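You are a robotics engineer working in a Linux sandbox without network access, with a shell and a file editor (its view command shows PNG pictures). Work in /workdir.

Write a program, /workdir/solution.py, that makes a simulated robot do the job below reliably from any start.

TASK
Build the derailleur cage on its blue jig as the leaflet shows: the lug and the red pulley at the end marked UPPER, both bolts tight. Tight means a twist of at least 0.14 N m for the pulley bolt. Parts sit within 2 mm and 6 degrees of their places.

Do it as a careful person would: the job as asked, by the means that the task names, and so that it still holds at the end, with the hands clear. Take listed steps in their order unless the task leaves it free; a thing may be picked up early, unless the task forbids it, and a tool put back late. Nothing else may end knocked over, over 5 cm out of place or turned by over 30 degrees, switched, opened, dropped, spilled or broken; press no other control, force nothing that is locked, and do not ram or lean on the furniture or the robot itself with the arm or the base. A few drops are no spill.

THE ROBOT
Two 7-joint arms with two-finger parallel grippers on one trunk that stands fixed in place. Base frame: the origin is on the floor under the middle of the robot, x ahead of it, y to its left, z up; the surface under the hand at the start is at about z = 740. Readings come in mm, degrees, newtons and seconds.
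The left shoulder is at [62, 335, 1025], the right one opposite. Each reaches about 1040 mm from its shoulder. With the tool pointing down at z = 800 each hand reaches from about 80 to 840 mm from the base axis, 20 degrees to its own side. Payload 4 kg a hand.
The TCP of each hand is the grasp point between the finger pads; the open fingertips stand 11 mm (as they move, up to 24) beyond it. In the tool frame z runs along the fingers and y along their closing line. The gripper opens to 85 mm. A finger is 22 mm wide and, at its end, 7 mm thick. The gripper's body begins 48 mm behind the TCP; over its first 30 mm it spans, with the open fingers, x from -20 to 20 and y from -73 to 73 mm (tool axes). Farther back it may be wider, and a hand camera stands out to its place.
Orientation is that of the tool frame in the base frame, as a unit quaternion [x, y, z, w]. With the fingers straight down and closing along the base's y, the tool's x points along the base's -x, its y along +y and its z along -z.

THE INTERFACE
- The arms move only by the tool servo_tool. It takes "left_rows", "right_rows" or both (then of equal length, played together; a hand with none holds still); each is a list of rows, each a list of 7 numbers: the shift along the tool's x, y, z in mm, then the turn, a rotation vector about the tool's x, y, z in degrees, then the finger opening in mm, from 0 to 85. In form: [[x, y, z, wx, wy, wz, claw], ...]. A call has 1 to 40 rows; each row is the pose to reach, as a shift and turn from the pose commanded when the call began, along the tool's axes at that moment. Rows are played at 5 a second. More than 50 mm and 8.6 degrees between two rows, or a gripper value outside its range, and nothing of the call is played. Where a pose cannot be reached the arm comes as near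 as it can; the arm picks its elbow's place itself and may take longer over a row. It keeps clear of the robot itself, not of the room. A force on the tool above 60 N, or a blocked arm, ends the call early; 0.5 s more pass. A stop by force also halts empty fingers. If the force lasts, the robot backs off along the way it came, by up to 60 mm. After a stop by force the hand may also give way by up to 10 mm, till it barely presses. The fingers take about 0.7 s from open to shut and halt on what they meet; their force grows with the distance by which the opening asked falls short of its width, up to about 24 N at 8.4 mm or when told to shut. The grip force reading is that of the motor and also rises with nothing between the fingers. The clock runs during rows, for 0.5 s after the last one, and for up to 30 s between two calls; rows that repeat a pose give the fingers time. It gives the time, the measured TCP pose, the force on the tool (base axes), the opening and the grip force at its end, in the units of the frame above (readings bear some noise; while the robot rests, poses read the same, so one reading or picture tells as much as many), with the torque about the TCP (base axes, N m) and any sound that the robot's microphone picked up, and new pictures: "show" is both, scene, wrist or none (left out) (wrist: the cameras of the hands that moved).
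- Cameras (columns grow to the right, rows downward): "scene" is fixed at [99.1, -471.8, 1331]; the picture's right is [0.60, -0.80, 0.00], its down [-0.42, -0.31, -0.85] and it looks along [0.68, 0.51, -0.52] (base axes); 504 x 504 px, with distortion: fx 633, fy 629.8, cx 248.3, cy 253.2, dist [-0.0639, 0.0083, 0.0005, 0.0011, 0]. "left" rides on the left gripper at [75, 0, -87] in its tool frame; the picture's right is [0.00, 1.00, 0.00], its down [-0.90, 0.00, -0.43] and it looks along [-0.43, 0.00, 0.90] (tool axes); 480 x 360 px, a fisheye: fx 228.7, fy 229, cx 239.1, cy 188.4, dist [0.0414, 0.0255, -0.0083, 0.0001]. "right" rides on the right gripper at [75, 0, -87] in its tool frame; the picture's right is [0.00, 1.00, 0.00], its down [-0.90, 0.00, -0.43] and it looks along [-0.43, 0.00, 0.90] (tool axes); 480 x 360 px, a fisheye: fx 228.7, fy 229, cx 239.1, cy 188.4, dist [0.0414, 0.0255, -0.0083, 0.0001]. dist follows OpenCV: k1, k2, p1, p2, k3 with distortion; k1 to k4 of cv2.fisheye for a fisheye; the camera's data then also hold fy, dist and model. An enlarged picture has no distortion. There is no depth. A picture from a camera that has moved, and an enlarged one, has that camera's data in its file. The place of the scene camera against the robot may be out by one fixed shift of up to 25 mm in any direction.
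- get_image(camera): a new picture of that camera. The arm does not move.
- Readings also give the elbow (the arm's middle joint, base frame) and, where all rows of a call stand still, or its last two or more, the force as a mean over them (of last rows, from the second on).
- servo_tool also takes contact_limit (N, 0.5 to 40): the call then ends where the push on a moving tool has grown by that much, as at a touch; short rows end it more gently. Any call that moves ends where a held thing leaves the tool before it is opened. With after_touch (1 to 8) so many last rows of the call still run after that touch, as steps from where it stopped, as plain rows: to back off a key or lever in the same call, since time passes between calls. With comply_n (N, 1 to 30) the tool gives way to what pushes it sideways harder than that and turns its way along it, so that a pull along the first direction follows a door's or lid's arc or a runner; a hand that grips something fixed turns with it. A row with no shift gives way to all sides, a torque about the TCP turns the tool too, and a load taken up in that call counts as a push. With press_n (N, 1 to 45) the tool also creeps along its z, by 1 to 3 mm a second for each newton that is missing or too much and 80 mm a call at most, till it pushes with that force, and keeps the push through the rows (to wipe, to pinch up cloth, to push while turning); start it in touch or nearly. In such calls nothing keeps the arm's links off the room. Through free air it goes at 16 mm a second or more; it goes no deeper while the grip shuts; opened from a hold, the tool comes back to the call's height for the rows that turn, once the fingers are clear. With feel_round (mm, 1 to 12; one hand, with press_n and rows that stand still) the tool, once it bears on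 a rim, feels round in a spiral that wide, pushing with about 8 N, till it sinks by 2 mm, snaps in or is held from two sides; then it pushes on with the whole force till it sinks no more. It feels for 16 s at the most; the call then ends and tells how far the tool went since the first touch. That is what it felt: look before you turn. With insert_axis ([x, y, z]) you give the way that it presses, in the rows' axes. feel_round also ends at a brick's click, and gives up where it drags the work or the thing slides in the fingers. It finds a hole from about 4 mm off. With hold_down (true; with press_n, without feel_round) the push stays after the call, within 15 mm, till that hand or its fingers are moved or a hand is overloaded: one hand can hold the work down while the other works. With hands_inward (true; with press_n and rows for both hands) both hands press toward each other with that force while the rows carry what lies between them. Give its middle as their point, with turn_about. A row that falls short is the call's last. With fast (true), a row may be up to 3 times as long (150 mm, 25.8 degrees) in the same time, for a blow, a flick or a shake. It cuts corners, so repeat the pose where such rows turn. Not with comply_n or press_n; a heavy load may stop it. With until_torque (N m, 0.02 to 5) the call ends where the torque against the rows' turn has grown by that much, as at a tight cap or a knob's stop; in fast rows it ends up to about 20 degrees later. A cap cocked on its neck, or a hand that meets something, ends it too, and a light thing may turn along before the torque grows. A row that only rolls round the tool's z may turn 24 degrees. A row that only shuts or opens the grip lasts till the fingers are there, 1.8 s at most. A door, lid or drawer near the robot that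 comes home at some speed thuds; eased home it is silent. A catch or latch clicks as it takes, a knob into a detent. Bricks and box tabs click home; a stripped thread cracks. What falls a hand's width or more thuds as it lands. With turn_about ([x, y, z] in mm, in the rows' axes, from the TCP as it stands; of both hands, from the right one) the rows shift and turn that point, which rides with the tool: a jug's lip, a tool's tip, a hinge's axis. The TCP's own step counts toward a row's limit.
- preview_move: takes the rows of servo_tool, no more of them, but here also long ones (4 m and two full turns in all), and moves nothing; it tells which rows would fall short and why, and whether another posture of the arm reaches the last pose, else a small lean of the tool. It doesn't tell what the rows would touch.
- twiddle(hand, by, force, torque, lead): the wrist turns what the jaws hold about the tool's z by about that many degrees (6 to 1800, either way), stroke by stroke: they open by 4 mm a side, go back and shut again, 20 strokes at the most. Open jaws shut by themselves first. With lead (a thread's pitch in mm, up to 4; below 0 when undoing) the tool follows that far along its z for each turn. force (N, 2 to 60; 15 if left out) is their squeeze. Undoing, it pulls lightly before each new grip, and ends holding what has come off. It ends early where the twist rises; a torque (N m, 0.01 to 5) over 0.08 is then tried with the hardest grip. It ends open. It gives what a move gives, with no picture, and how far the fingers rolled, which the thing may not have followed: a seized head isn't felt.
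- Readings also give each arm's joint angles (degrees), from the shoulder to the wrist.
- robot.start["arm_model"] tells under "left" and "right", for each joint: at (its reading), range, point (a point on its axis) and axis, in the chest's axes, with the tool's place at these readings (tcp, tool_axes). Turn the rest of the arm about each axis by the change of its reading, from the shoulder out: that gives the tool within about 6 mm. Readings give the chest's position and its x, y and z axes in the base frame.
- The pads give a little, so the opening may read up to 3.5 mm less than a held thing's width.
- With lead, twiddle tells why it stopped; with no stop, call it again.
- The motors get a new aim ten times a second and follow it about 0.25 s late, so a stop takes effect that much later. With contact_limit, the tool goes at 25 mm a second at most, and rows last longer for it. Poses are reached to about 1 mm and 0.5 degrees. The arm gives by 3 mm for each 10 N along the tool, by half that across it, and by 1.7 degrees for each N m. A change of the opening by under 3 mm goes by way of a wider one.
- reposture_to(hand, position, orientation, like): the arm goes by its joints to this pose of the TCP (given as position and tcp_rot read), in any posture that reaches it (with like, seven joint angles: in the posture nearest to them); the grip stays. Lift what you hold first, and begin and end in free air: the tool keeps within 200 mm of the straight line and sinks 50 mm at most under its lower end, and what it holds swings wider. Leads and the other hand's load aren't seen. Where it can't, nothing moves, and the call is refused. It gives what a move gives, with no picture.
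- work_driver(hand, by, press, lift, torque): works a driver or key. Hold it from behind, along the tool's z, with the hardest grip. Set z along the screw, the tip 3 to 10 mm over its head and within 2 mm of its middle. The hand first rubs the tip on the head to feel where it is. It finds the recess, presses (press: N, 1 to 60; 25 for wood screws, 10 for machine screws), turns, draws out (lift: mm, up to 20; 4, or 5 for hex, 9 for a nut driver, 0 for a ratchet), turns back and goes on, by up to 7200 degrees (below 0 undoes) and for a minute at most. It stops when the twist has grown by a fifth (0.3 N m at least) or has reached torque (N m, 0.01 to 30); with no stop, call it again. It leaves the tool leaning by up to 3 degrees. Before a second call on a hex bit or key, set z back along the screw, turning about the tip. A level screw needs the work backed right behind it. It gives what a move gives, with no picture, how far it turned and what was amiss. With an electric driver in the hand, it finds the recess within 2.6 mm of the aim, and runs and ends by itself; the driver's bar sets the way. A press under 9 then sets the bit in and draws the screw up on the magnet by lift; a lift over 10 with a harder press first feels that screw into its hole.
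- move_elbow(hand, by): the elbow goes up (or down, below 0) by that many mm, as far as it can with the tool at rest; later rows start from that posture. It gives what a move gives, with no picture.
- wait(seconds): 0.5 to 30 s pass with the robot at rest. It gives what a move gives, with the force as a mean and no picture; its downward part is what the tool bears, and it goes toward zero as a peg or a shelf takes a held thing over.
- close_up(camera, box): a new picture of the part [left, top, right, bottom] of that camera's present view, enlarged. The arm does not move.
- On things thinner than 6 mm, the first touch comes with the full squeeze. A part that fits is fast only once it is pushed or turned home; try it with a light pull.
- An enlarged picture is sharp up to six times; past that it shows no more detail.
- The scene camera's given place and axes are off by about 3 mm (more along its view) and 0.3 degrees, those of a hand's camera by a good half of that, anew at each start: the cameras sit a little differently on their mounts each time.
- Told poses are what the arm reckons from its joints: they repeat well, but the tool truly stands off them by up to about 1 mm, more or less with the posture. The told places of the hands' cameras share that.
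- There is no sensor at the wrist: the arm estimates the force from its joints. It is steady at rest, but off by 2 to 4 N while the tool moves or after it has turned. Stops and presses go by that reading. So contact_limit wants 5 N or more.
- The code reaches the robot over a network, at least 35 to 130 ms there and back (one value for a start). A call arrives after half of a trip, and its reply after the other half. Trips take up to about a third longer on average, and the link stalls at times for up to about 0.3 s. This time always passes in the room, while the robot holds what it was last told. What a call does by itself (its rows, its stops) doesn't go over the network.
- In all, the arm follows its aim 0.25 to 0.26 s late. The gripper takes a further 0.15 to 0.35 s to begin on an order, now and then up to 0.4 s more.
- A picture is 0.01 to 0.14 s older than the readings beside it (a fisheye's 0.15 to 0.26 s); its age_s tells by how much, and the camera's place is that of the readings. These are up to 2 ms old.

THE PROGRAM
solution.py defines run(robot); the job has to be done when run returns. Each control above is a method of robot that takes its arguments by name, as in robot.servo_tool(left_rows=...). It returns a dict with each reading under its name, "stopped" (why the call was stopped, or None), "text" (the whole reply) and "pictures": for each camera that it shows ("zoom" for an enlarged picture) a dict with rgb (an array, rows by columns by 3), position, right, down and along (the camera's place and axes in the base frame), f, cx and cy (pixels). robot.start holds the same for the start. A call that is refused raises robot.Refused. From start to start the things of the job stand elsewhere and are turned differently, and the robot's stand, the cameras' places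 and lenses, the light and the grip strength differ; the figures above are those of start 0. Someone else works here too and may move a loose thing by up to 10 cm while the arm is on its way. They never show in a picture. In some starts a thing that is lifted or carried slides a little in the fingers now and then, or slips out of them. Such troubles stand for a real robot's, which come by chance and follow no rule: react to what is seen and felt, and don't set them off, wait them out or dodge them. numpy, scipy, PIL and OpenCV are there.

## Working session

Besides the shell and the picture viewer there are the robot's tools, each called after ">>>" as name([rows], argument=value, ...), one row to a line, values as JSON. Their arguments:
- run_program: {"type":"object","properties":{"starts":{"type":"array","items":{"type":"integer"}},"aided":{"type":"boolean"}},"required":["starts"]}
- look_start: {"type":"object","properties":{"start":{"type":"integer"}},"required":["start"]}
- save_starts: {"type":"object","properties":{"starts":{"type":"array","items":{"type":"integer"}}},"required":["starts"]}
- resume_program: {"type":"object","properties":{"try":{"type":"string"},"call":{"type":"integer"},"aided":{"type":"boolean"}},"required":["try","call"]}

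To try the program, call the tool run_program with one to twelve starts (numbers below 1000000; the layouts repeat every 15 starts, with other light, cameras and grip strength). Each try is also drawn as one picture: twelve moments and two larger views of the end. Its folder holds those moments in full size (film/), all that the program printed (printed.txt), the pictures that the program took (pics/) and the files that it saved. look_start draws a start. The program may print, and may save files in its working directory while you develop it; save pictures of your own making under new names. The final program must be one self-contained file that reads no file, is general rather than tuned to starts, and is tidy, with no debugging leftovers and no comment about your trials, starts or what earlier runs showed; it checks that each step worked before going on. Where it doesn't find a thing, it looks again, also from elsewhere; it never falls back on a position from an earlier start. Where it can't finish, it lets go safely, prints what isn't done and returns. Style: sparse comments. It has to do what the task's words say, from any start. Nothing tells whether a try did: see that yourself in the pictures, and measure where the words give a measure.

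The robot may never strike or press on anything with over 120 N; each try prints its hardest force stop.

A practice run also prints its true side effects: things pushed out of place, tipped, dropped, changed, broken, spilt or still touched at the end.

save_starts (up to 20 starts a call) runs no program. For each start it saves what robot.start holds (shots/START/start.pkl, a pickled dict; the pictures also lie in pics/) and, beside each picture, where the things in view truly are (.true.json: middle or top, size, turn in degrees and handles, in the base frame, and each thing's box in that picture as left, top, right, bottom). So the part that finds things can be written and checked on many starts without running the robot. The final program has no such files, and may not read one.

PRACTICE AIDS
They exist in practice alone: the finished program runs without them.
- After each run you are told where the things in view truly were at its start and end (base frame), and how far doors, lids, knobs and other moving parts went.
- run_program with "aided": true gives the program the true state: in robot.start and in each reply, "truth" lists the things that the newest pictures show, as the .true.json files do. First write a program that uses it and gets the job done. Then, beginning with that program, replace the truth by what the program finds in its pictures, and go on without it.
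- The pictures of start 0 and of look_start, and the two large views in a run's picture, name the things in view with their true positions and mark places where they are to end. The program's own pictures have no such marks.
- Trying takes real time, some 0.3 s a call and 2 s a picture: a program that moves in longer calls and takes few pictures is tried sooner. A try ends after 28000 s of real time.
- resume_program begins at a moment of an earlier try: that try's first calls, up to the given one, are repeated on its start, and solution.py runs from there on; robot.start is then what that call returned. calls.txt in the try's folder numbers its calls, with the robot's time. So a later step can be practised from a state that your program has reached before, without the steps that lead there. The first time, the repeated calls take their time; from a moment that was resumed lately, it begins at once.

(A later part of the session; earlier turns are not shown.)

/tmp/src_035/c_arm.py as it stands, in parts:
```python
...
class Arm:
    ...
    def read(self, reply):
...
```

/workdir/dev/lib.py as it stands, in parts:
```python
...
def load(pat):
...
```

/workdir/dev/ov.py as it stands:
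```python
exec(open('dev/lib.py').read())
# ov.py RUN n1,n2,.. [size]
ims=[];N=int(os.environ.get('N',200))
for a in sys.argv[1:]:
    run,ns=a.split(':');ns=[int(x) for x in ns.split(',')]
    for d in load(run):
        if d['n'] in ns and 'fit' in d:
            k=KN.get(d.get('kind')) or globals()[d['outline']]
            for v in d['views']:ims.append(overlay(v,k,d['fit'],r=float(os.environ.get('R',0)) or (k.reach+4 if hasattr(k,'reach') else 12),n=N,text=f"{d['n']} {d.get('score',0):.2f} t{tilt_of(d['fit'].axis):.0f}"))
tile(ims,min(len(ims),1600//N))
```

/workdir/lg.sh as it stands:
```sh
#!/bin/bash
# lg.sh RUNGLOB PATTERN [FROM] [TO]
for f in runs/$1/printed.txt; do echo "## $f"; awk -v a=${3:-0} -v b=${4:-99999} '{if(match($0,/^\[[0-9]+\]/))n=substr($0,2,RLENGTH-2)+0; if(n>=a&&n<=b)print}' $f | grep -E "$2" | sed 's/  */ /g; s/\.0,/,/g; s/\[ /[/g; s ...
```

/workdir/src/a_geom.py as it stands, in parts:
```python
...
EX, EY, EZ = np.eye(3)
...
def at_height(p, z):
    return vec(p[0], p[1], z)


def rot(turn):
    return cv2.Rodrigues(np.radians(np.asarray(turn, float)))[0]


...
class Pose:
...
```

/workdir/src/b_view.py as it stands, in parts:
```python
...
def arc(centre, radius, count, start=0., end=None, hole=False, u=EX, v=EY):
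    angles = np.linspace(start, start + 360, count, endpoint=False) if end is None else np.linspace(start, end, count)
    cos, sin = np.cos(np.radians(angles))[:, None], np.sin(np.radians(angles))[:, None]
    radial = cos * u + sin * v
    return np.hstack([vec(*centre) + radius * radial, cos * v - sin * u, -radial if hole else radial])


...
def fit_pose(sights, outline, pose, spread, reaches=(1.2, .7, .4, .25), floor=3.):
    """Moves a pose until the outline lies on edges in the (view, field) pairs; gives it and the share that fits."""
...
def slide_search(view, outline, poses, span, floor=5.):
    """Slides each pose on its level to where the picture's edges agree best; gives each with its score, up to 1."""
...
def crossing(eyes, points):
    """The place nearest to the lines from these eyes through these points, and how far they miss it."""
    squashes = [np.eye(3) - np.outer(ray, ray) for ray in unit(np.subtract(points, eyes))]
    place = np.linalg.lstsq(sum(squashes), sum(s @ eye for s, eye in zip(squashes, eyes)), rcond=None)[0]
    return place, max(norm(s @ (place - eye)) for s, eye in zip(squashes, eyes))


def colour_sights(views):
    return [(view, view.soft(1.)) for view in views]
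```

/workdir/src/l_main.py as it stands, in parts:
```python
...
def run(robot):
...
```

```bash
cd /workdir; R=22 N=200 python3 dev/ov.py 039_start28:329,400,427,528,533,560 039_start22:444,412; ./lg.sh 039_start28 'drawn|twist|=====|driver' 560 900 | cut -c1-200;  ./lg.sh 039_start22 'inspect|plan' 438 480
```

```text
## runs/039_start28/printed.txt
[560] ===== tightening the bolt at LOWER 118.92
[560] driver right [-42.25 0. 84.47] 49.5 18.54
[667] twist [0.14 0.04 -0.07 0.09 0.01 0.1 -0.02 0. 0.04 -0.05 0. -0.1 0.09 -0.01 0.1 0.03 -0.1 -0.16 -0.06 -0.05 -0.02 -0.01 0.06
[669] drawn [-0.07 0.5 5.29] [-1.06 1.36 0. ]
[746] twist [-0.09 -0.01 0.23 0.12 -0.05 -0.09 0.02 0.12 0.23 0.4 0.35] [0.43 0.19 0.25 0.34 0.3 0.3 ] 0.3
[748] drawn [0.6 -0.41 6.48] [-0.09 1.45 0. ]
[752] ===== tightening the bolt at UPPER 122.38
[823] twist [0. -0.06 0.14 0.08 -0.07 0.07 0.12 0.35 0.71] [0.8 0.8 0.8 0.81 0.63 0.72] 0.76
[826] drawn [-1.8 -1.37 -0. ] [0.18 0.69 0. ]
[830] ===== putting the driver back 123.61
[850] ===== checking the cage 123.76
## runs/039_start22/printed.txt
[439] plan bolt [499.61 32.62 744.51] True 7.65 left pick(-160 43) drop(-165 -35) local[-7.5 -0. -1.4] open 16 True
[444] inspect bolt [0.61 0.77 -0. ] 78.5 0.39
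[467] plan bolt [499.11 32.52 744.52] True 7.62 left pick(-159 43) drop(-165 -35) local[-7.5 0. -1.7] open 16 False
[471] inspect bolt [1.52 0.33 -0. ] 78.5 0.39
```

View /workdir/pics/a.png

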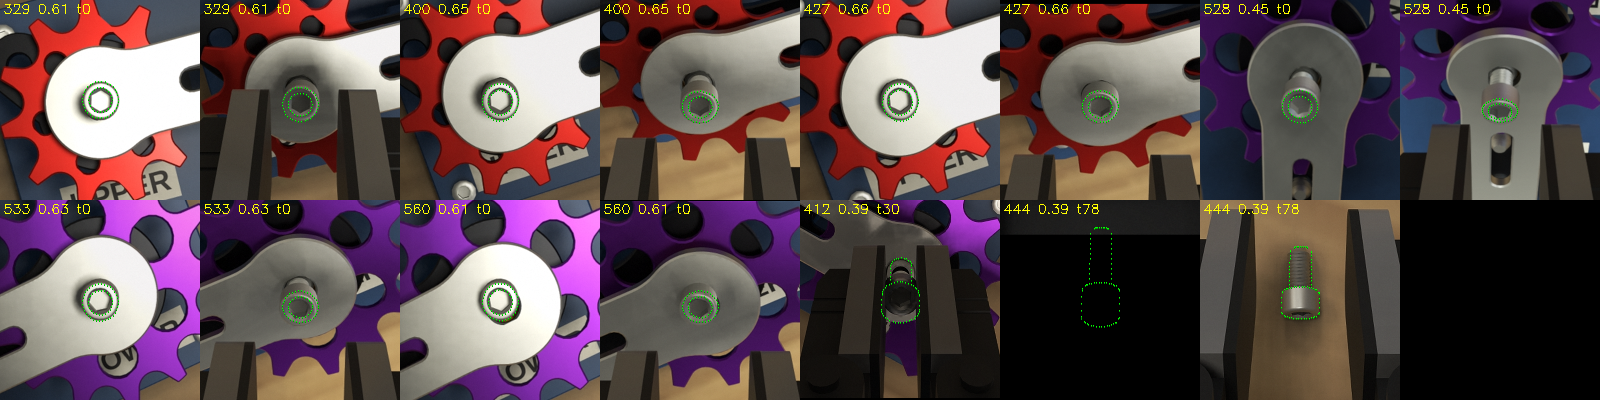

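```bash
cd /workdir; cat > /tmp/q.py <<'E'
exec(open('dev/lib.py').read())
def boss(eye):return np.vstack([arc((0,0,0),12.8,50,-150,150)])
for run,lo in(('039_start28',290),('039_start27',250),('039_start18',250)):
  for d in load(run):
    if d['tag']=='inspect' and d['kind']=='bolt head' and d['n']>lo:
        f=d['fit'];sg=1 if f.p[1]>{'28':80,'27':30,'18':130}[run[-2:]] else -1
        g=Pose(at_height(f.p,788.4),rot(90*sg*EZ));o=[]
        for v in d['views']:
            s,p=slide_search(v,boss,[g],5)[0];p=fit_pose(colour_sights([v]),boss,p,(3,3,.01,.01,.01,.01))[0];o.append(p.p)
        print(run,d['n'],sg,f.p,o[0][:2]-f.p[:2],o[1][:2]-f.p[:2],crossing([v.pose.p for v in d['views']],o)[0])
E
python3 /tmp/q.py; ./lg.sh 039_start28 'gauged' 290 560
```

```text
039_start28 329 1 [689.58 124.63 799.96] [0.06 0.09] [-1.02  0.93] [689.51 124.99 792.05]
039_start28 396 1 [688.77 125.65 798.2 ] [-0.02  0.55] [-0.56  1.53] [688.75 126.58 790.68]
039_start28 400 1 [688.47 125.64 796.56] [0.15 0.44] [-0.06  1.23] [688.86 126.35 789.58]
039_start28 427 1 [689.34 125.26 791.52] [0.33 0.27] [-0.11  0.85] [689.9  125.65 789.95]
039_start28 528 -1 [687.8   34.74 795.03] [-0.93 -2.12] [-0.82 -3.19] [686.99  33.48 786.6 ]
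039_start28 533 -1 [687.35  33.17 795.26] [-0.35  0.06] [-0.79  0.18] [687.11  33.13 789.54]
039_start28 560 -1 [689.05  33.23 792.15] [-1.78  0.06] [-3.08  0.57] [687.62  33.05 791.84]
039_start27 268 1 [689.25  76.03 797.2 ] [ 0.41 -0.43] [-0.21 -0.17] [689.29  75.75 790.56]
039_start27 272 1 [689.05  75.86 794.37] [ 0.72 -0.46] [0.55 0.22] [689.98  75.6  789.48]
039_start27 299 1 [688.95  75.95 789.18] [ 0.1  -0.26] [0.11 0.2 ] [689.18  75.87 788.85]
039_start27 324 -1 [687.63 -14.69 795.77] [-0.05 -0.13] [-0.56 -0.75] [687.27 -15.15 790.85]
039_start27 328 -1 [687.51 -15.08 796.43] [ 0.38 -0.09] [ 0.34 -0.22] [687.93 -15.21 788.65]
039_start27 355 -1 [688.13 -15.12 791.62] [-0.04  0.61] [0.1  0.34] [688.15 -14.65 788.39]
039_start18 275 1 [687.24 176.43 798.1 ] [0.16 0.46] [-0.39  0.44] [687.1  176.87 790.23]
039_start18 279 1 [687.18 176.27 795.39] [0.16 0.38] [0.33 0.74] [687.38 176.84 788.25]
039_start18 306 1 [687.31 175.94 790.33] [ 0.47 -0.21] [0.82 0.36] [687.81 176.05 787.89]
039_start18 329 -1 [688.31  84.19 797.44] [0.06 0.53] [-0.6   0.55] [687.91  84.73 790.62]
039_start18 333 -1 [688.16  84.03 795.47] [0.18 0.49] [0.11 0.03] [688.23  84.32 788.15]
039_start18 360 -1 [687.38  83.57 790.48] [0.17 0.49] [0.24 0.05] [687.41  83.91 787.84]
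## runs/039_start28/printed.txt
[306] gauged [-0.54 -0.08 18.91] [1. -1.3 0.7]
[314] gauged [-0.69 -0.09 19. ] [0.6 -0.3 1. ]
[379] gauged [-0.13 -0.08 19.84] [0.6 -0.8 1.8]
[387] gauged [-0.17 -0.08 20.01] [0. -0.5 0.5]
[505] gauged [-9.42 -0.48 20.38] [-1.3 -0.1 1.8]
[513] gauged [-10.38 -0.19 20.7 ] [1.9 -0.8 1.5]
```

```bash
cd /workdir; grep -h "\] tube" runs/03[5-9]*/printed.txt | sed 's/  */ /g; s/\[ /[/g' | awk '{if($3=="end"){print s" END "$6; s=""} else s=s" ("$6" "$7" "$8")"}' | tr -d '[]'; python3 - <<'E'
import pickle,numpy as np
np.set_printoptions(precision=2,suppress=True,linewidth=160)
for k in (0,9):
    s=pickle.load(open(f'shots/{k}/start.pkl','rb'))
    for n in('left','right'):
        if k==0:
            for a,b in s['arm_model'][n].items():print(n,a,np.round(b,2).tolist())
        print(k,n,s[n+'_joint angles'],s[n+'_position'],s[n+'_elbow'])
E
grep elbow runs/039*/printed.txt | cut -c6-
```

```text
 (0.97 0.22 -0.64) ( 1.74 0.92) ( -1.96 -0.58) END -42.24
 (-0.15 0.06 -16.11) END -44.71
 (0.47 0.1 -0.67) ( 3.09 1.2) ( -1.09 0.01) ( 2.11 2.51) ( 0.71 -1.69) ( 0.11 1.6) ( 2.35 -1.88) ( 5.14 0.61) ( -2.2 -2.52) END -39.15
 (0.42 -0.51 -2.39) ( 2.52 0.79) ( -1.98 -0.41) ( 0.62 2.29) ( -0.68 -2.01) END -43.59
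 (-0.33 0.01 -2.33) ( 2.87 0.71) ( -2.13 -0.69) ( 1.37 2.31) ( 0.92 -2.42) END -40.23
 (-0.58 0.09 -16.19) END -19.69
 (-0.22 0.26 -3.12) ( 1.68 0.86) ( -1.62 -0.54) ( 0.58 2.46) ( -0.22 -2.04) END -42.62
 (0.29 0.04 -0.61) ( 1.89 0.64) ( -1.34 -1.31) END -44.8
 (0.4 0.94 -16.53) END -46.01
 (-0.06 0.01 -1.32) ( 2.64 0.91) ( -1.86 0.01) ( 0.94 1.91) ( -0.86 -1.89) ( -1.56 1.31) ( 1.94 -0.89) ( 4.14 1.41) ( -3.66 -0.79) END -45.42
 (0.65 -0.27 -0.62) ( 2.63 0.05) END -11.32
 (1.13 -0.08 2.77) ( 3.02 0.04) ( -1.3 -1.33) ( 1.8 1.67) ( 0.3 -2.43) ( -0.48 1.75) ( 2.4 -1.27) ( 5.02 1.25) ( -3.1 -1.03) ( 3.67 2.9) ( -1.02 -3.97) END -39.13
 (0.44 -0.39 -0.11) ( 2.82 0.74) ( -1.85 -0.74) ( 0.42 1.84) ( -0.28 -1.86) END -44.8
left at [19.83, 22.21, -19.47, 70.76, 7.23, 88.21, 141.74]
left range [[-175.0, 175.0], [-126.0, 126.0], [-175.0, 175.0], [2.0, 145.0], [-175.0, 175.0], [-117.0, 117.0], [-175.0, 175.0]]
left point [[60.0, 330.0, -128.4], [61.8, 335.1, 0.0], [138.8, 314.1, 194.8], [209.7, 282.1, 390.3], [369.6, 148.4, 384.6], [452.7, 82.8, 381.3], [452.5, 82.6, 213.8]]
left axis [[0.0, 0.0, -1.0], [0.34, 0.94, 0.0], [0.36, -0.13, 0.93], [0.61, 0.78, -0.13], [0.79, -0.62, -0.03], [0.62, 0.79, -0.0], [-0.0, -0.0, -1.0]]
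039_start18/printed.txt:[40] elbow [384.0, 407.9, 1282.0] [646.8, 313.1, 810.8]
039_start22/printed.txt:[736] elbow [473.9, 403.4, 997.1] [707.5, -24.4, 782.7]
039_start22/printed.txt:[741] elbow [458.1, 465.9, 1012.0] [719.4, 85.7, 817.1]
039_start22/printed.txt:[749] elbow [317.0, 584.0, 1240.9] [429.4, 273.7, 970.8]
039_start29/printed.txt:[240] elbow [57.0, 450.7, 1427.8] [339.5, 369.5, 1010.4]Traceback (most recent call last):
  File "<stdin>", line 7, in <module>
    return _wrapfunc(a, 'round', decimals=decimals, out=out)
    return _wrapit(obj, method, *args, **kwds)
    result = getattr(arr, method)(*args, **kwds)
numpy._core._exceptions._UFuncOutputCastingError: Cannot cast ufunc 'multiply' output from dtype('float64') to dtype('bool') with casting rule 'same_kind'
```

```bash
cd /workdir; ls; wc -l src/*.py; cat mk.sh; cat src/a_geom.py src/b_view.py src/c_arm.py
```

```text
__pycache__
dev
lg.sh
mk.sh
mont.py
pics
pl.sh
runs
shots
sm.sh
solution.py
src
start0
   99 src/a_geom.py
  282 src/b_view.py
  171 src/c_arm.py
  234 src/d_parts.py
  137 src/e_bench.py
  144 src/f_find.py
  220 src/g_plan.py
  115 src/h_cell.py
  277 src/i_fit.py
  223 src/k_bolts.py
   71 src/l_main.py
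   50 src/z_debug.py
 2023 total
#!/bin/bash
cat src/[a-y]_*.py src/z_debug.py "$@" > solution.py; python3 -m py_compile solution.py
"""Builds the derailleur cage on its jig. Lengths are in mm, angles in degrees."""
from collections import namedtuple
from copy import copy
from functools import lru_cache
from itertools import cycle, product

import cv2
import numpy as np
from scipy.spatial.transform import Rotation

EX, EY, EZ = np.eye(3)


def vec(*values):
    return np.array(values, float)


def unit(v):
    v = np.asarray(v, float)
    return v / np.maximum(np.linalg.norm(v, axis=-1, keepdims=True), 1e-12)


def norm(v):
    return float(np.linalg.norm(v))


def gap(a, b):
    return norm(np.asarray(a)[:2] - np.asarray(b)[:2])


def at_height(p, z):
    return vec(p[0], p[1], z)


def rot(turn):
    return cv2.Rodrigues(np.radians(np.asarray(turn, float)))[0]


def turn_of(R):
    return Rotation.from_matrix(R).as_rotvec(degrees=True)


def heading(v):
    return float(np.degrees(np.arctan2(v[1], v[0])))


def level(yaw):
    return vec(np.cos(np.radians(yaw)), np.sin(np.radians(yaw)), 0)


def wrap(angle, period=360.):
    return (angle + period / 2) % period - period / 2


def tilt_of(axis):
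    return float(np.degrees(np.arccos(np.clip(axis[2], -1, 1))))


def tipping(pose, tilt):
    """The turn that brings a pose's axis to this tilt."""
    return rot(unit(np.cross(pose.axis, EZ)) * (tilt_of(pose.axis) - tilt))


def tool_axes(yaw, lean=0.):
    """Fingers down, the camera on the side `yaw`; with `lean` the tips swing out to that side."""
    return rot(yaw * EZ) @ rot(-lean * EY) @ np.diag([1., -1., -1.])


class Pose:
    def __init__(self, p=(0, 0, 0), R=np.eye(3)):
        self.p, self.R = np.array(p, float), np.array(R, float)

    def __matmul__(self, other):
        return Pose(self(other.p), self.R @ other.R)

    def __call__(self, points):
        return np.asarray(points, float) @ self.R.T + self.p

    def local(self, points):
        return (np.asarray(points, float) - self.p) @ self.R

    def inverse(self):
        return Pose(-self.p @ self.R, self.R.T)

    def shifted(self, by):
        return Pose(self.p + by, self.R)

    def nudged(self, step):
        return Pose(self.p + step[:3], rot(step[3:6]) @ self.R)

    @property
    def yaw(self):
        return heading(self.R[:, 0])

    @property
    def axis(self):
        return self.R[:, 2]


# ---------------------------------------------------------------- pictures and edge fitting

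class View:
    """A picture with its lens and the pose of its camera."""

    def __init__(self, picture, pose=None, hand=None, opening=0.):
        self.hand, self.opening = hand, opening
        self.rgb = np.asarray(picture['rgb'])
        self.pose = pose or told_pose(picture)
        self.f = vec(picture['f'], picture.get('fy', picture['f']))
        self.centre = vec(picture['cx'], picture['cy'])
        self.dist = picture.get('dist')
        self.fisheye = picture.get('model') == 'fisheye'
        self.size = vec(self.rgb.shape[1], self.rgb.shape[0])
        self._cache = {}

    def _bend(self, angle):
        k = self.dist
        return 1 + angle ** 2 * (k[0] + angle ** 2 * (k[1] + angle ** 2 * (k[2] + angle ** 2 * k[3])))

    def project(self, points):
        v = self.pose.local(points)
        if self.fisheye:
            r = np.maximum(np.linalg.norm(v[..., :2], axis=-1, keepdims=True), 1e-9)
            angle = np.minimum(np.arctan2(r, v[..., 2:]), 1.6)
            return v[..., :2] / r * angle * self._bend(angle) * self.f + self.centre
        xy = v[..., :2] / np.maximum(v[..., 2:], 1e-3)
        if self.dist is not None:
            r2 = np.minimum((xy ** 2).sum(-1, keepdims=True), 2)
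            xy = xy * (1 + r2 * (self.dist[0] + r2 * self.dist[1]))
        return xy * self.f + self.centre

    def rays(self, pixels):
        xy = seen = (np.asarray(pixels, float) - self.centre) / self.f
        if self.fisheye:
            angle = r = np.maximum(np.linalg.norm(seen, axis=-1, keepdims=True), 1e-9)
            for _ in range(8):
                angle = r / self._bend(angle)
            xy = seen / r * np.tan(np.minimum(angle, 1.5))
        elif self.dist is not None:
            for _ in range(5):
                r2 = (xy ** 2).sum(-1, keepdims=True)
                xy = seen / (1 + r2 * (self.dist[0] + r2 * self.dist[1]))
        return unit(np.concatenate([xy, np.ones_like(xy[..., :1])], -1)) @ self.pose.R.T

    def on_plane(self, pixels, z):
        rays = self.rays(pixels)
        return self.pose.p + rays * (z - self.pose.p[2]) / np.minimum(rays[..., 2:], -1e-3)

    def inside(self, pixels, margin=0):
        return np.all((pixels >= margin) & (pixels <= self.size - 1 - margin), axis=-1)

    def shows(self, points):
        """Which points the camera's own gripper leaves in sight."""
        points = np.asarray(points, float)
        clear = np.ones(points.shape[:-1], bool)
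        if self.hand is not None:
            eye = self.hand.local(self.pose.p)
            way = self.hand.local(points) - eye + 1e-9
            for low, high in gripper_boxes(self.opening):
                a, b = (low - eye) / way, (high - eye) / way
                enter, leave = np.minimum(a, b).max(-1), np.maximum(a, b).min(-1)
                clear &= (enter > leave) | (enter > 1) | (leave < 0)
        return clear

    def scale(self, point):
        """Pixels per mm at a point."""
        return self.f[0] / self.pose.local(point)[2]

    def soft(self, sigma):
        if sigma not in self._cache:
            self._cache[sigma] = smooth(16 * np.sqrt(self.rgb + np.float32(8)), sigma)
        return self._cache[sigma]

    def edges(self, sigma, floor):
        """Edge directions as doubled angles: near unit length on edges whose contrast exceeds the floor."""
        if (sigma, floor) not in self._cache:
            dx, dy = (cv2.Sobel(self.soft(sigma), -1, *order, scale=sigma / 8) for order in ((1, 0), (0, 1)))
            xx, yy, xy = (cv2.transform(a * b, np.ones((1, 3))) for a, b in ((dx, dx), (dy, dy), (dx, dy)))
            ridge = cv2.dilate(xx + yy, np.ones((2 * round(3 * sigma) + 1,) * 2, np.uint8))
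            energy = np.maximum(xx + yy, .45 * ridge) + np.float32(floor ** 2)
            self._cache[sigma, floor] = np.dstack([xx - yy, 2 * xy]) / energy[..., None]
        return self._cache[sigma, floor]

    def by_hue(self):
        """The picture without shadows and gleams: bright where it is less brown."""
        view, rgb = copy(self), smooth(self.rgb, .8) + (12, 0, 6)
        grey = np.clip(230 + 260 * np.log(rgb[..., 2] / rgb[..., 0]), 0, 255)
        view.rgb, view._cache = np.dstack([grey] * 3).astype(np.uint8), {}
        return view

    def from_above(self, centre, half, pitch):
        """The picture turned to look straight down, `pitch` mm a pixel at the centre, and which pixels it holds."""
        size = np.round(2 * np.ones(2) * half / pitch).astype(int)
        offset = (centre - self.pose.p) / pitch
        lens = dict(f=-offset[2], cx=size[0] // 2 - offset[0], cy=size[1] // 2 + offset[1])
        top = View(dict(lens, rgb=np.zeros(size[::-1])), Pose(self.pose.p, np.diag([1., -1., -1.])))
        points = top.on_plane(np.dstack(np.meshgrid(*map(np.arange, size))), centre[2])
        pixels = self.project(points)
        top.rgb = sample(self.rgb, pixels)
        clear = cv2.resize(self.shows(points[::4, ::4]).astype(np.float32), tuple(map(int, size)))
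        return top, self.inside(pixels, 3) & (clear > .99)


def told_pose(picture):
    axes = np.array([picture['right'], picture['down'], picture['along']], float).T
    return Pose(picture['position'], Rotation.from_matrix(axes).as_matrix())


def sample(image, pixels):
    flat = np.asarray(pixels, np.float32).reshape(-1, pixels.shape[-2], 2)
    values = cv2.remap(image, flat, None, cv2.INTER_LINEAR, borderMode=cv2.BORDER_REPLICATE)
    return values.reshape(pixels.shape[:-1] + image.shape[2:])


def smooth(image, sigma):
    return cv2.GaussianBlur(np.asarray(image, np.float32), (0, 0), sigma)


def line(a, b, count, outward):
    """Edges are rows of a point, a tangent and the direction out of the thing."""
    a, b = vec(*a), vec(*b)
    points = a + (b - a) * np.linspace(0, 1, count)[:, None]
    return np.hstack([points, np.tile(unit(b - a), (count, 1)), np.tile(outward, (count, 1))])


def arc(centre, radius, count, start=0., end=None, hole=False, u=EX, v=EY):
    angles = np.linspace(start, start + 360, count, endpoint=False) if end is None else np.linspace(start, end, count)
    cos, sin = np.cos(np.radians(angles))[:, None], np.sin(np.radians(angles))[:, None]
    radial = cos * u + sin * v
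    return np.hstack([vec(*centre) + radius * radial, cos * v - sin * u, -radial if hole else radial])


def placed(edges, pose):
    return np.hstack([pose(edges[:, :3]), edges[:, 3:6] @ pose.R.T, edges[:, 6:] @ pose.R.T])


def edge_pixels(view, edges):
    pixels = view.project(edges[:, :3])
    along = unit(view.project(edges[:, :3] + .05 * edges[:, 3:6]) - pixels)
    across = np.c_[-along[:, 1], along[:, 0]]
    outward = (across * (view.project(edges[:, :3] + .05 * edges[:, 6:]) - pixels)).sum(1)
    return pixels, across * np.where(outward < 0, -1, 1)[:, None]


def find_edges(field, pixels, across, reach):
    """The strongest step near each pixel: a fall outward in a one-channel field, any change in a colour one."""
    steps = np.linspace(-reach, reach, 2 * int(max(reach * 2, 6)) + 1)
    probes = pixels[:, None] + steps[None, :, None] * across[:, None]
    change = sample(field, probes - across[:, None]) - sample(field, probes + across[:, None])
    if change.ndim == 3:
        change = np.linalg.norm(change, axis=2)
    left, mid, right = change[:, :-2], change[:, 1:-1], change[:, 2:]
    peaks = np.where((mid >= left) & (mid >= right), mid, 0)
    best = (peaks * (1 - .5 * (steps[1:-1] / reach) ** 2)).argmax(1)
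    left, mid, right, strength = (a[np.arange(len(best)), best] for a in (left, mid, right, peaks))
    between = np.clip(.5 * (right - left) / np.maximum(2 * mid - left - right, 1e-6), -.5, .5)
    return steps[best + 1] + between * (steps[1] - steps[0]), strength


def fit_pose(sights, outline, pose, spread, reaches=(1.2, .7, .4, .25), floor=3.):
    """Moves a pose until the outline lies on edges in the (view, field) pairs; gives it and the share that fits."""
    start, total, share = pose, np.zeros(6), 0.
    stiffness = np.diag(1 / np.maximum(np.asarray(spread, float), 1e-4) ** 2)
    for reach in reaches:
        slopes, offsets, found = [], [], []
        for view, field in sights:
            edges = placed(outline(pose.local(view.pose.p)), pose)
            pixels, across = edge_pixels(view, edges)
            keep = view.inside(pixels, 4) & view.shows(edges[:, :3])
            if not keep.any():
                continue
            points, pixels, across = edges[keep, :3], pixels[keep], across[keep]
            scale = view.scale(points.mean(0))
            offset, strength = find_edges(field, pixels, across, max(reach * scale, 2.))
            moves = [*np.eye(3), *(np.radians(np.cross(e, points - pose.p)) for e in np.eye(3))]
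            slopes.append(np.stack([((view.project(points + .1 * m) - pixels) * across).sum(1) * 10 for m in moves], 1))
            offsets.append(offset)
            found.append(strength > floor)
        if not slopes:
            return pose, 0.
        slopes, offsets, found = np.vstack(slopes), np.concatenate(offsets), np.concatenate(found)
        step, width = np.zeros(6), max(reach * scale, 2.)
        for width in (width, width / 2, max(width / 4, 1.), max(width / 4, 1.)):
            weight = found / (1 + ((offsets - slopes @ step) / width) ** 2) ** 2 * min(1., 30 / len(found))
            step = np.linalg.solve(slopes.T * weight @ slopes + stiffness,
                                   slopes.T * weight @ offsets - stiffness @ total)
        total = total + step
        pose = start.nudged(total)
        share = float(np.mean(found & (abs(offsets - slopes @ step) < 1.3))) * min(1., len(found) / 12)
    return pose, share


def template(view, outline, pose):
    """The pixels of the outline that are in sight, and their doubled angles."""
    edges = placed(outline(pose.local(view.pose.p)), pose)
    pixels, across = edge_pixels(view, edges)
    keep = view.inside(pixels) & view.shows(edges[:, :3])
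    x, y = across[keep].T
    return pixels[keep], np.c_[x * x - y * y, 2 * x * y]


def slide_search(view, outline, poses, span, floor=5.):
    """Slides each pose on its level to where the picture's edges agree best; gives each with its score, up to 1."""
    scale = view.scale(poses[0].p)
    sigma = float(max(round(.22 * scale), 1))
    field = view.edges(sigma, floor)
    ticks = np.linspace(-1, 1, 2 * int(span * scale / sigma + 2) + 1) * span * scale
    shifts = np.stack(np.meshgrid(ticks, ticks), -1).reshape(-1, 1, 2)
    results = []
    for pose in poses:
        pixels, angles = template(view, outline, pose)
        if len(pixels) < 8:
            results.append((0., pose))
            continue
        scores = np.einsum('spk,pk->s', sample(field, pixels + shifts), angles) / len(pixels)
        point = view.on_plane(view.project(pose.p) + shifts[scores.argmax(), 0], pose.p[2])
        results.append((float(scores.max()), Pose(point, pose.R)))
    return results


def best_of(scored):
    return max(scored, key=lambda entry: entry[0])


def sightings(view, outline, attitudes, z, pitch, floor, least):
    """Scans a whole picture for an outline in any of these attitudes; gives scores and poses on the level z."""
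    corners = view.on_plane(view.size * [[0, .5], [1, .5], [.5, 0], [.5, 1]], z)
    low, high = corners.min(0), corners.max(0)
    top, held = view.from_above((low + high) / 2, np.minimum(high - low, 600)[:2] / 2, pitch)
    field = top.edges(1.2, floor) * held[..., None]
    best, which = np.zeros(held.shape, np.float32), np.zeros(held.shape, int)
    for index, R in enumerate(attitudes):
        pose = Pose((low + high) / 2, R)
        pixels, angles = template(top, outline, pose)
        cells = np.round(pixels - top.project(pose.p)).astype(int)
        reach = abs(cells).max()
        kernel = np.zeros((2 * reach + 1, 2 * reach + 1, 2), np.float32)
        np.add.at(kernel, (cells[:, 1] + reach, cells[:, 0] + reach), angles / len(cells))
        score = sum(cv2.filter2D(field[..., k], -1, kernel[..., k], borderType=cv2.BORDER_CONSTANT) for k in (0, 1))
        which[score > best] = index
        best = np.maximum(best, score)
    peaks = (best > least) & (best == cv2.dilate(best, np.ones((15, 15), np.uint8)))
    return [(float(best[row, column]), Pose(top.on_plane((column, row), z), attitudes[which[row, column]]))
            for row, column in np.argwhere(peaks)]


def bright_spots(view, z):
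    """Outlines, on the level z, of the spots that are brighter or more golden than their surroundings."""
    shrink = 1 / (1.5 * view.scale(view.on_plane(view.size / 2, z)))
    small = cv2.resize(view.rgb, None, fx=shrink, fy=shrink, interpolation=cv2.INTER_AREA)

    def features(rgb):
        green, blue = np.log(rgb[..., 1] + 20), np.log(rgb[..., 2] + 20)
        return np.dstack([green, blue, green - blue])
    small = cv2.medianBlur(cv2.copyMakeBorder(small, *[13] * 4, cv2.BORDER_REFLECT), 27)[13:-13, 13:-13]
    around = cv2.dilate(features(small.astype(np.float32)), np.ones((5, 5), np.uint8))
    excess = (features(smooth(view.rgb, .8)) - cv2.resize(around, view.rgb.shape[1::-1])).max(2)
    spots = []
    for least in (.17, .3):
        mask = cv2.morphologyEx((excess > least).astype(np.uint8), cv2.MORPH_CLOSE, np.ones((5, 5), np.uint8))
        for contour in outer_contours(mask):
            if cv2.contourArea(contour) > 30 and view.inside(contour, 2).all():
                spots.append(view.on_plane(contour[:, 0], z))
    return [spot[:, :2].astype(np.float32) for spot in spots if view.shows(spot.mean(0))]


def outer_contours(mask):
    return cv2.findContours(mask.astype(np.uint8), cv2.RETR_EXTERNAL, cv2.CHAIN_APPROX_NONE)[0]


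def crossing(eyes, points):
    """The place nearest to the lines from these eyes through these points, and how far they miss it."""
    squashes = [np.eye(3) - np.outer(ray, ray) for ray in unit(np.subtract(points, eyes))]
    place = np.linalg.lstsq(sum(squashes), sum(s @ eye for s, eye in zip(squashes, eyes)), rcond=None)[0]
    return place, max(norm(s @ (place - eye)) for s, eye in zip(squashes, eyes))


def colour_sights(views):
    return [(view, view.soft(1.)) for view in views]


# ---------------------------------------------------------------- the hands

WIDE_OPEN = 85.
CAMERA_MOUNT = Pose([75, 0, -87], rot(-25.47 * EY) @ rot(90 * EZ))


def tip_length(opening):
    """How far the fingertips stand beyond the TCP."""
    return np.sqrt(57.2 ** 2 - (opening / 2 - 5.6) ** 2) - 32.6


def gripper_boxes(opening):
    half, tip = opening / 2, tip_length(opening)
    boxes = [((-30, -45, -110), (30, 45, -60)), ((-21, -25, -60), (21, 25, -47))]
    for side in (-1, 1):
        for width, inner, outer, back, front in ((11.2, half + .2, half + 7.5, tip - 38, tip + .2),
                                                 (8, half + 7, half + 15, tip - 38, tip - 6),
                                                 (16, half * .85, half + 24, tip - 55, tip - 38),
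                                                 (20, half * .5, half + 30, -60, tip - 55)):
            low, high = sorted((side * inner, side * outer))
            boxes.append(((-width, low, back), (width, high, front)))
    return [(vec(*low), vec(*high)) for low, high in boxes]


def finger_edges(side):
    """Dark-to-light edges of an open finger's pad, in the tool frame."""
    y, tip, heel, half, corner = 42.84, 11.1, -26.58, 10.92, 4.93
    flat, rim = half - corner, vec(np.cos(.6), 0, np.sin(.6)) * corner
    edges = np.vstack([
        line((-half, y, heel + 2), (-half, y, tip - corner), 24, -EY),
        arc((-flat, y, tip - corner), corner, 6, 0, 90, u=-EX, v=EZ),
        line((-flat, y, tip), (flat, y, tip), 12, EZ),
        line(rim + (flat, y + 1.5, tip - corner), rim + (flat, y + 6, tip - corner), 14, EX),
        line((half, y + 1.74, heel + 1), (half, y + 1.74, tip - corner), 20, EY),
        line((half, y + 6.81, heel + 1), (half, y + 6.81, tip - 14), 14, -EY),
        line((-half, y + .5, heel), (-half, y + 3.5, heel), 10, -EX)])
    return edges * np.tile([1, side, 1], 3)


class Arm:
    def __init__(self, robot, name):
        self.robot, self.name = robot, name
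        self.side = 1 if name == 'left' else -1
        model = robot.start['arm_model'][name]
        self.shoulder = Pose(robot.start['chest position'], np.array(robot.start['chest axes']).T)(model['point'][1])
        self.lens = View(robot.start['pictures'][name], CAMERA_MOUNT)
        self.read(robot.start)
        self.told_offset = self.pose.local(robot.start['pictures'][name]['position'])
        self.aim, self.doubt, self.claw = self.pose, .2, WIDE_OPEN
        self.parked, self.calibrated, self.held = False, False, None

    @staticmethod
    def yaw_of(R):
        return wrap(heading(R[:, 1]) + 90)

    @property
    def yaw(self):
        """The commanded yaw, counted on past half a turn as the last joint is wound."""
        wound = -self.side * self.joints[6]
        return wound + wrap(self.yaw_of(self.aim.R) - wound)

    @property
    def load(self):
        """The pose of what the fingers hold."""
        return self.pose @ self.held.pose

    def read(self, reply):
        def value(key):
            return reply[f'{self.name}_{key}']
        self.reply = reply
        self.pose = Pose(value('position'), Rotation.from_quat(value('tcp_rot')).as_matrix())
        self.force, self.torque = vec(*value('contact_force')), vec(*value('ft_torque'))
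        self.opening, self.elbow, self.joints = value('opening'), vec(*value('elbow')), vec(*value('joint angles'))
        return reply

    def resync(self, reply):
        """Takes the readings of a call that chose its own end pose."""
        self.read(reply)
        self.aim, self.doubt = self.pose, 1.
        return reply

    def play(self, poses, claws, pressing=False, **options):
        """Rows are relative to the commanded pose, so that is tracked through the scatter of the readings."""
        start = self.aim
        rows = [[*map(float, start.local(pose.p)), *map(float, turn_of(start.R.T @ pose.R)), float(claw)]
                for pose, claw in zip(poses, claws)]
        reply = self.read(self.robot.servo_tool(**{f'{self.name}_rows': np.round(rows, 4).tolist()}, **options))
        self.aim, self.claw = poses[-1], claws[-1]
        self.doubt += (norm(self.aim.p - start.p) / 200) ** 2 + .01
        if reply['stopped'] and 'press_n' not in options:
            way = unit(self.aim.p - start.p)
            self.aim = self.aim.shifted(way * (way @ (self.pose.p - self.aim.p)))
        shift, turn = self.pose.p - self.aim.p, turn_of(self.pose.R @ self.aim.R.T)
        if 'press_n' in options or norm(turn) > 1.5 or norm(shift) > (8 if pressing else 2):
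            self.aim, self.doubt = self.pose, 1.
        elif not pressing and not reply['stopped'] and norm(self.aim.p - start.p) > 1:
            gain = self.doubt = self.doubt / (1 + self.doubt)
            self.aim = self.aim.nudged(np.r_[gain * shift, .3 * turn * (norm(rows[-1][3:6]) > 1)])
        return reply

    def path(self, goals, step):
        poses, at, yaw = [], self.aim, self.yaw
        for goal in goals:
            turn = self.yaw_of(goal.R) - yaw if norm(goal.R - at.R) > 1e-6 else 0.
            first = rot(-yaw * EZ) @ at.R
            swing = turn_of(rot(-(yaw + turn) * EZ) @ goal.R @ first.T)
            count = int(np.ceil(max(norm(goal.p - at.p) / step, np.hypot(turn, norm(swing)) / 7.8, 1e-3)))
            for t in np.arange(1, count + 1) / count:
                poses.append(Pose(at.p + t * (goal.p - at.p), rot((yaw + t * turn) * EZ) @ rot(t * swing) @ first))
            at, yaw = goal, yaw + turn
        return poses

    def move(self, *goals, claw=None, step=35., settle=0, **options):
        """Goes through the goals; tells whether it arrived."""
        poses = self.path(goals, step) + [goals[-1]] * settle
        while poses:
            count = 1
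            while count < min(40, len(poses)) and norm(turn_of(self.aim.R.T @ poses[count].R)) < 165:
                count += 1
            if self.play(poses[:count], [self.claw if claw is None else claw] * count, **options)['stopped']:
                return False
            poses = self.path(poses[count:count + 1], step + 3) + poses[count + 1:]
        return norm(self.pose.p - goals[-1].p) < 2.5

    def shift(self, by, **options):
        return self.move(self.aim.shifted(by), **options)

    def grip(self, *claws):
        self.play([self.aim] * len(claws), claws, pressing=True)

    def rest(self, seconds=.5):
        self.read(self.robot.wait(seconds=seconds))

    def view_of(self, picture):
        told = told_pose(picture)
        R = told.R @ CAMERA_MOUNT.R.T
        self.told_offset += .15 * ((told.p - self.pose.p) @ R - self.told_offset)
        hand = Pose(told.p - R @ self.told_offset, R)
        return View(picture, hand @ self.lens.pose, hand, self.opening)

    def look(self):
        return self.view_of(self.robot.get_image(camera=self.name)['pictures'][self.name])

    def zoom(self, point, radius):
        local = self.pose.local(point)
        half = float(np.clip(radius / norm(local - self.lens.pose.p) * self.lens.f[0], 34, 130))
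        middle = np.clip(self.lens.project(local), half, self.lens.size - half)
        box = np.round(np.r_[middle - half, middle + half]).tolist()
        return self.view_of(self.robot.close_up(camera=self.name, box=box)['pictures']['zoom'])

    def calibrate(self):
        """Finds how the camera sits on its mount from the outline of the open fingers."""
        grid = np.stack(np.meshgrid(*[np.arange(-6, 6.1, .5)] * 3), -1).reshape(-1, 3)
        sights, score = [], 0
        for side in (-1, 1):
            view = self.zoom(self.pose([0, 47 * side, -9]), 24)
            view.pose, view.hand = CAMERA_MOUNT, None
            grey = view.rgb.mean(2)
            edges = finger_edges(side)[::2]
            across = 3 * edge_pixels(view, edges)[1]
            pixels, soft = view.project(edges[:, :3] + grid[:, None]), smooth(np.log(grey + 10), 2.5)
            score = score + np.clip(sample(soft, pixels + across) - sample(soft, pixels - across), -.1, .5).mean(1)
            sights.append((view, -smooth(grey, .8)))
        edges = np.vstack([finger_edges(-1), finger_edges(1)])
        fingers, share = fit_pose(sights, lambda eye: edges, Pose(grid[score.argmax()]),
                                  (3, 3, 3, .2, .2, .2), (.7, .4, .25, .25), 2.5)
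        if share > .6:
            self.lens.pose, self.calibrated = fingers.inverse() @ CAMERA_MOUNT, True
        note('calibration', self.name, share, self.lens.pose.p - CAMERA_MOUNT.p, turn_of(fingers.R))  #D
```

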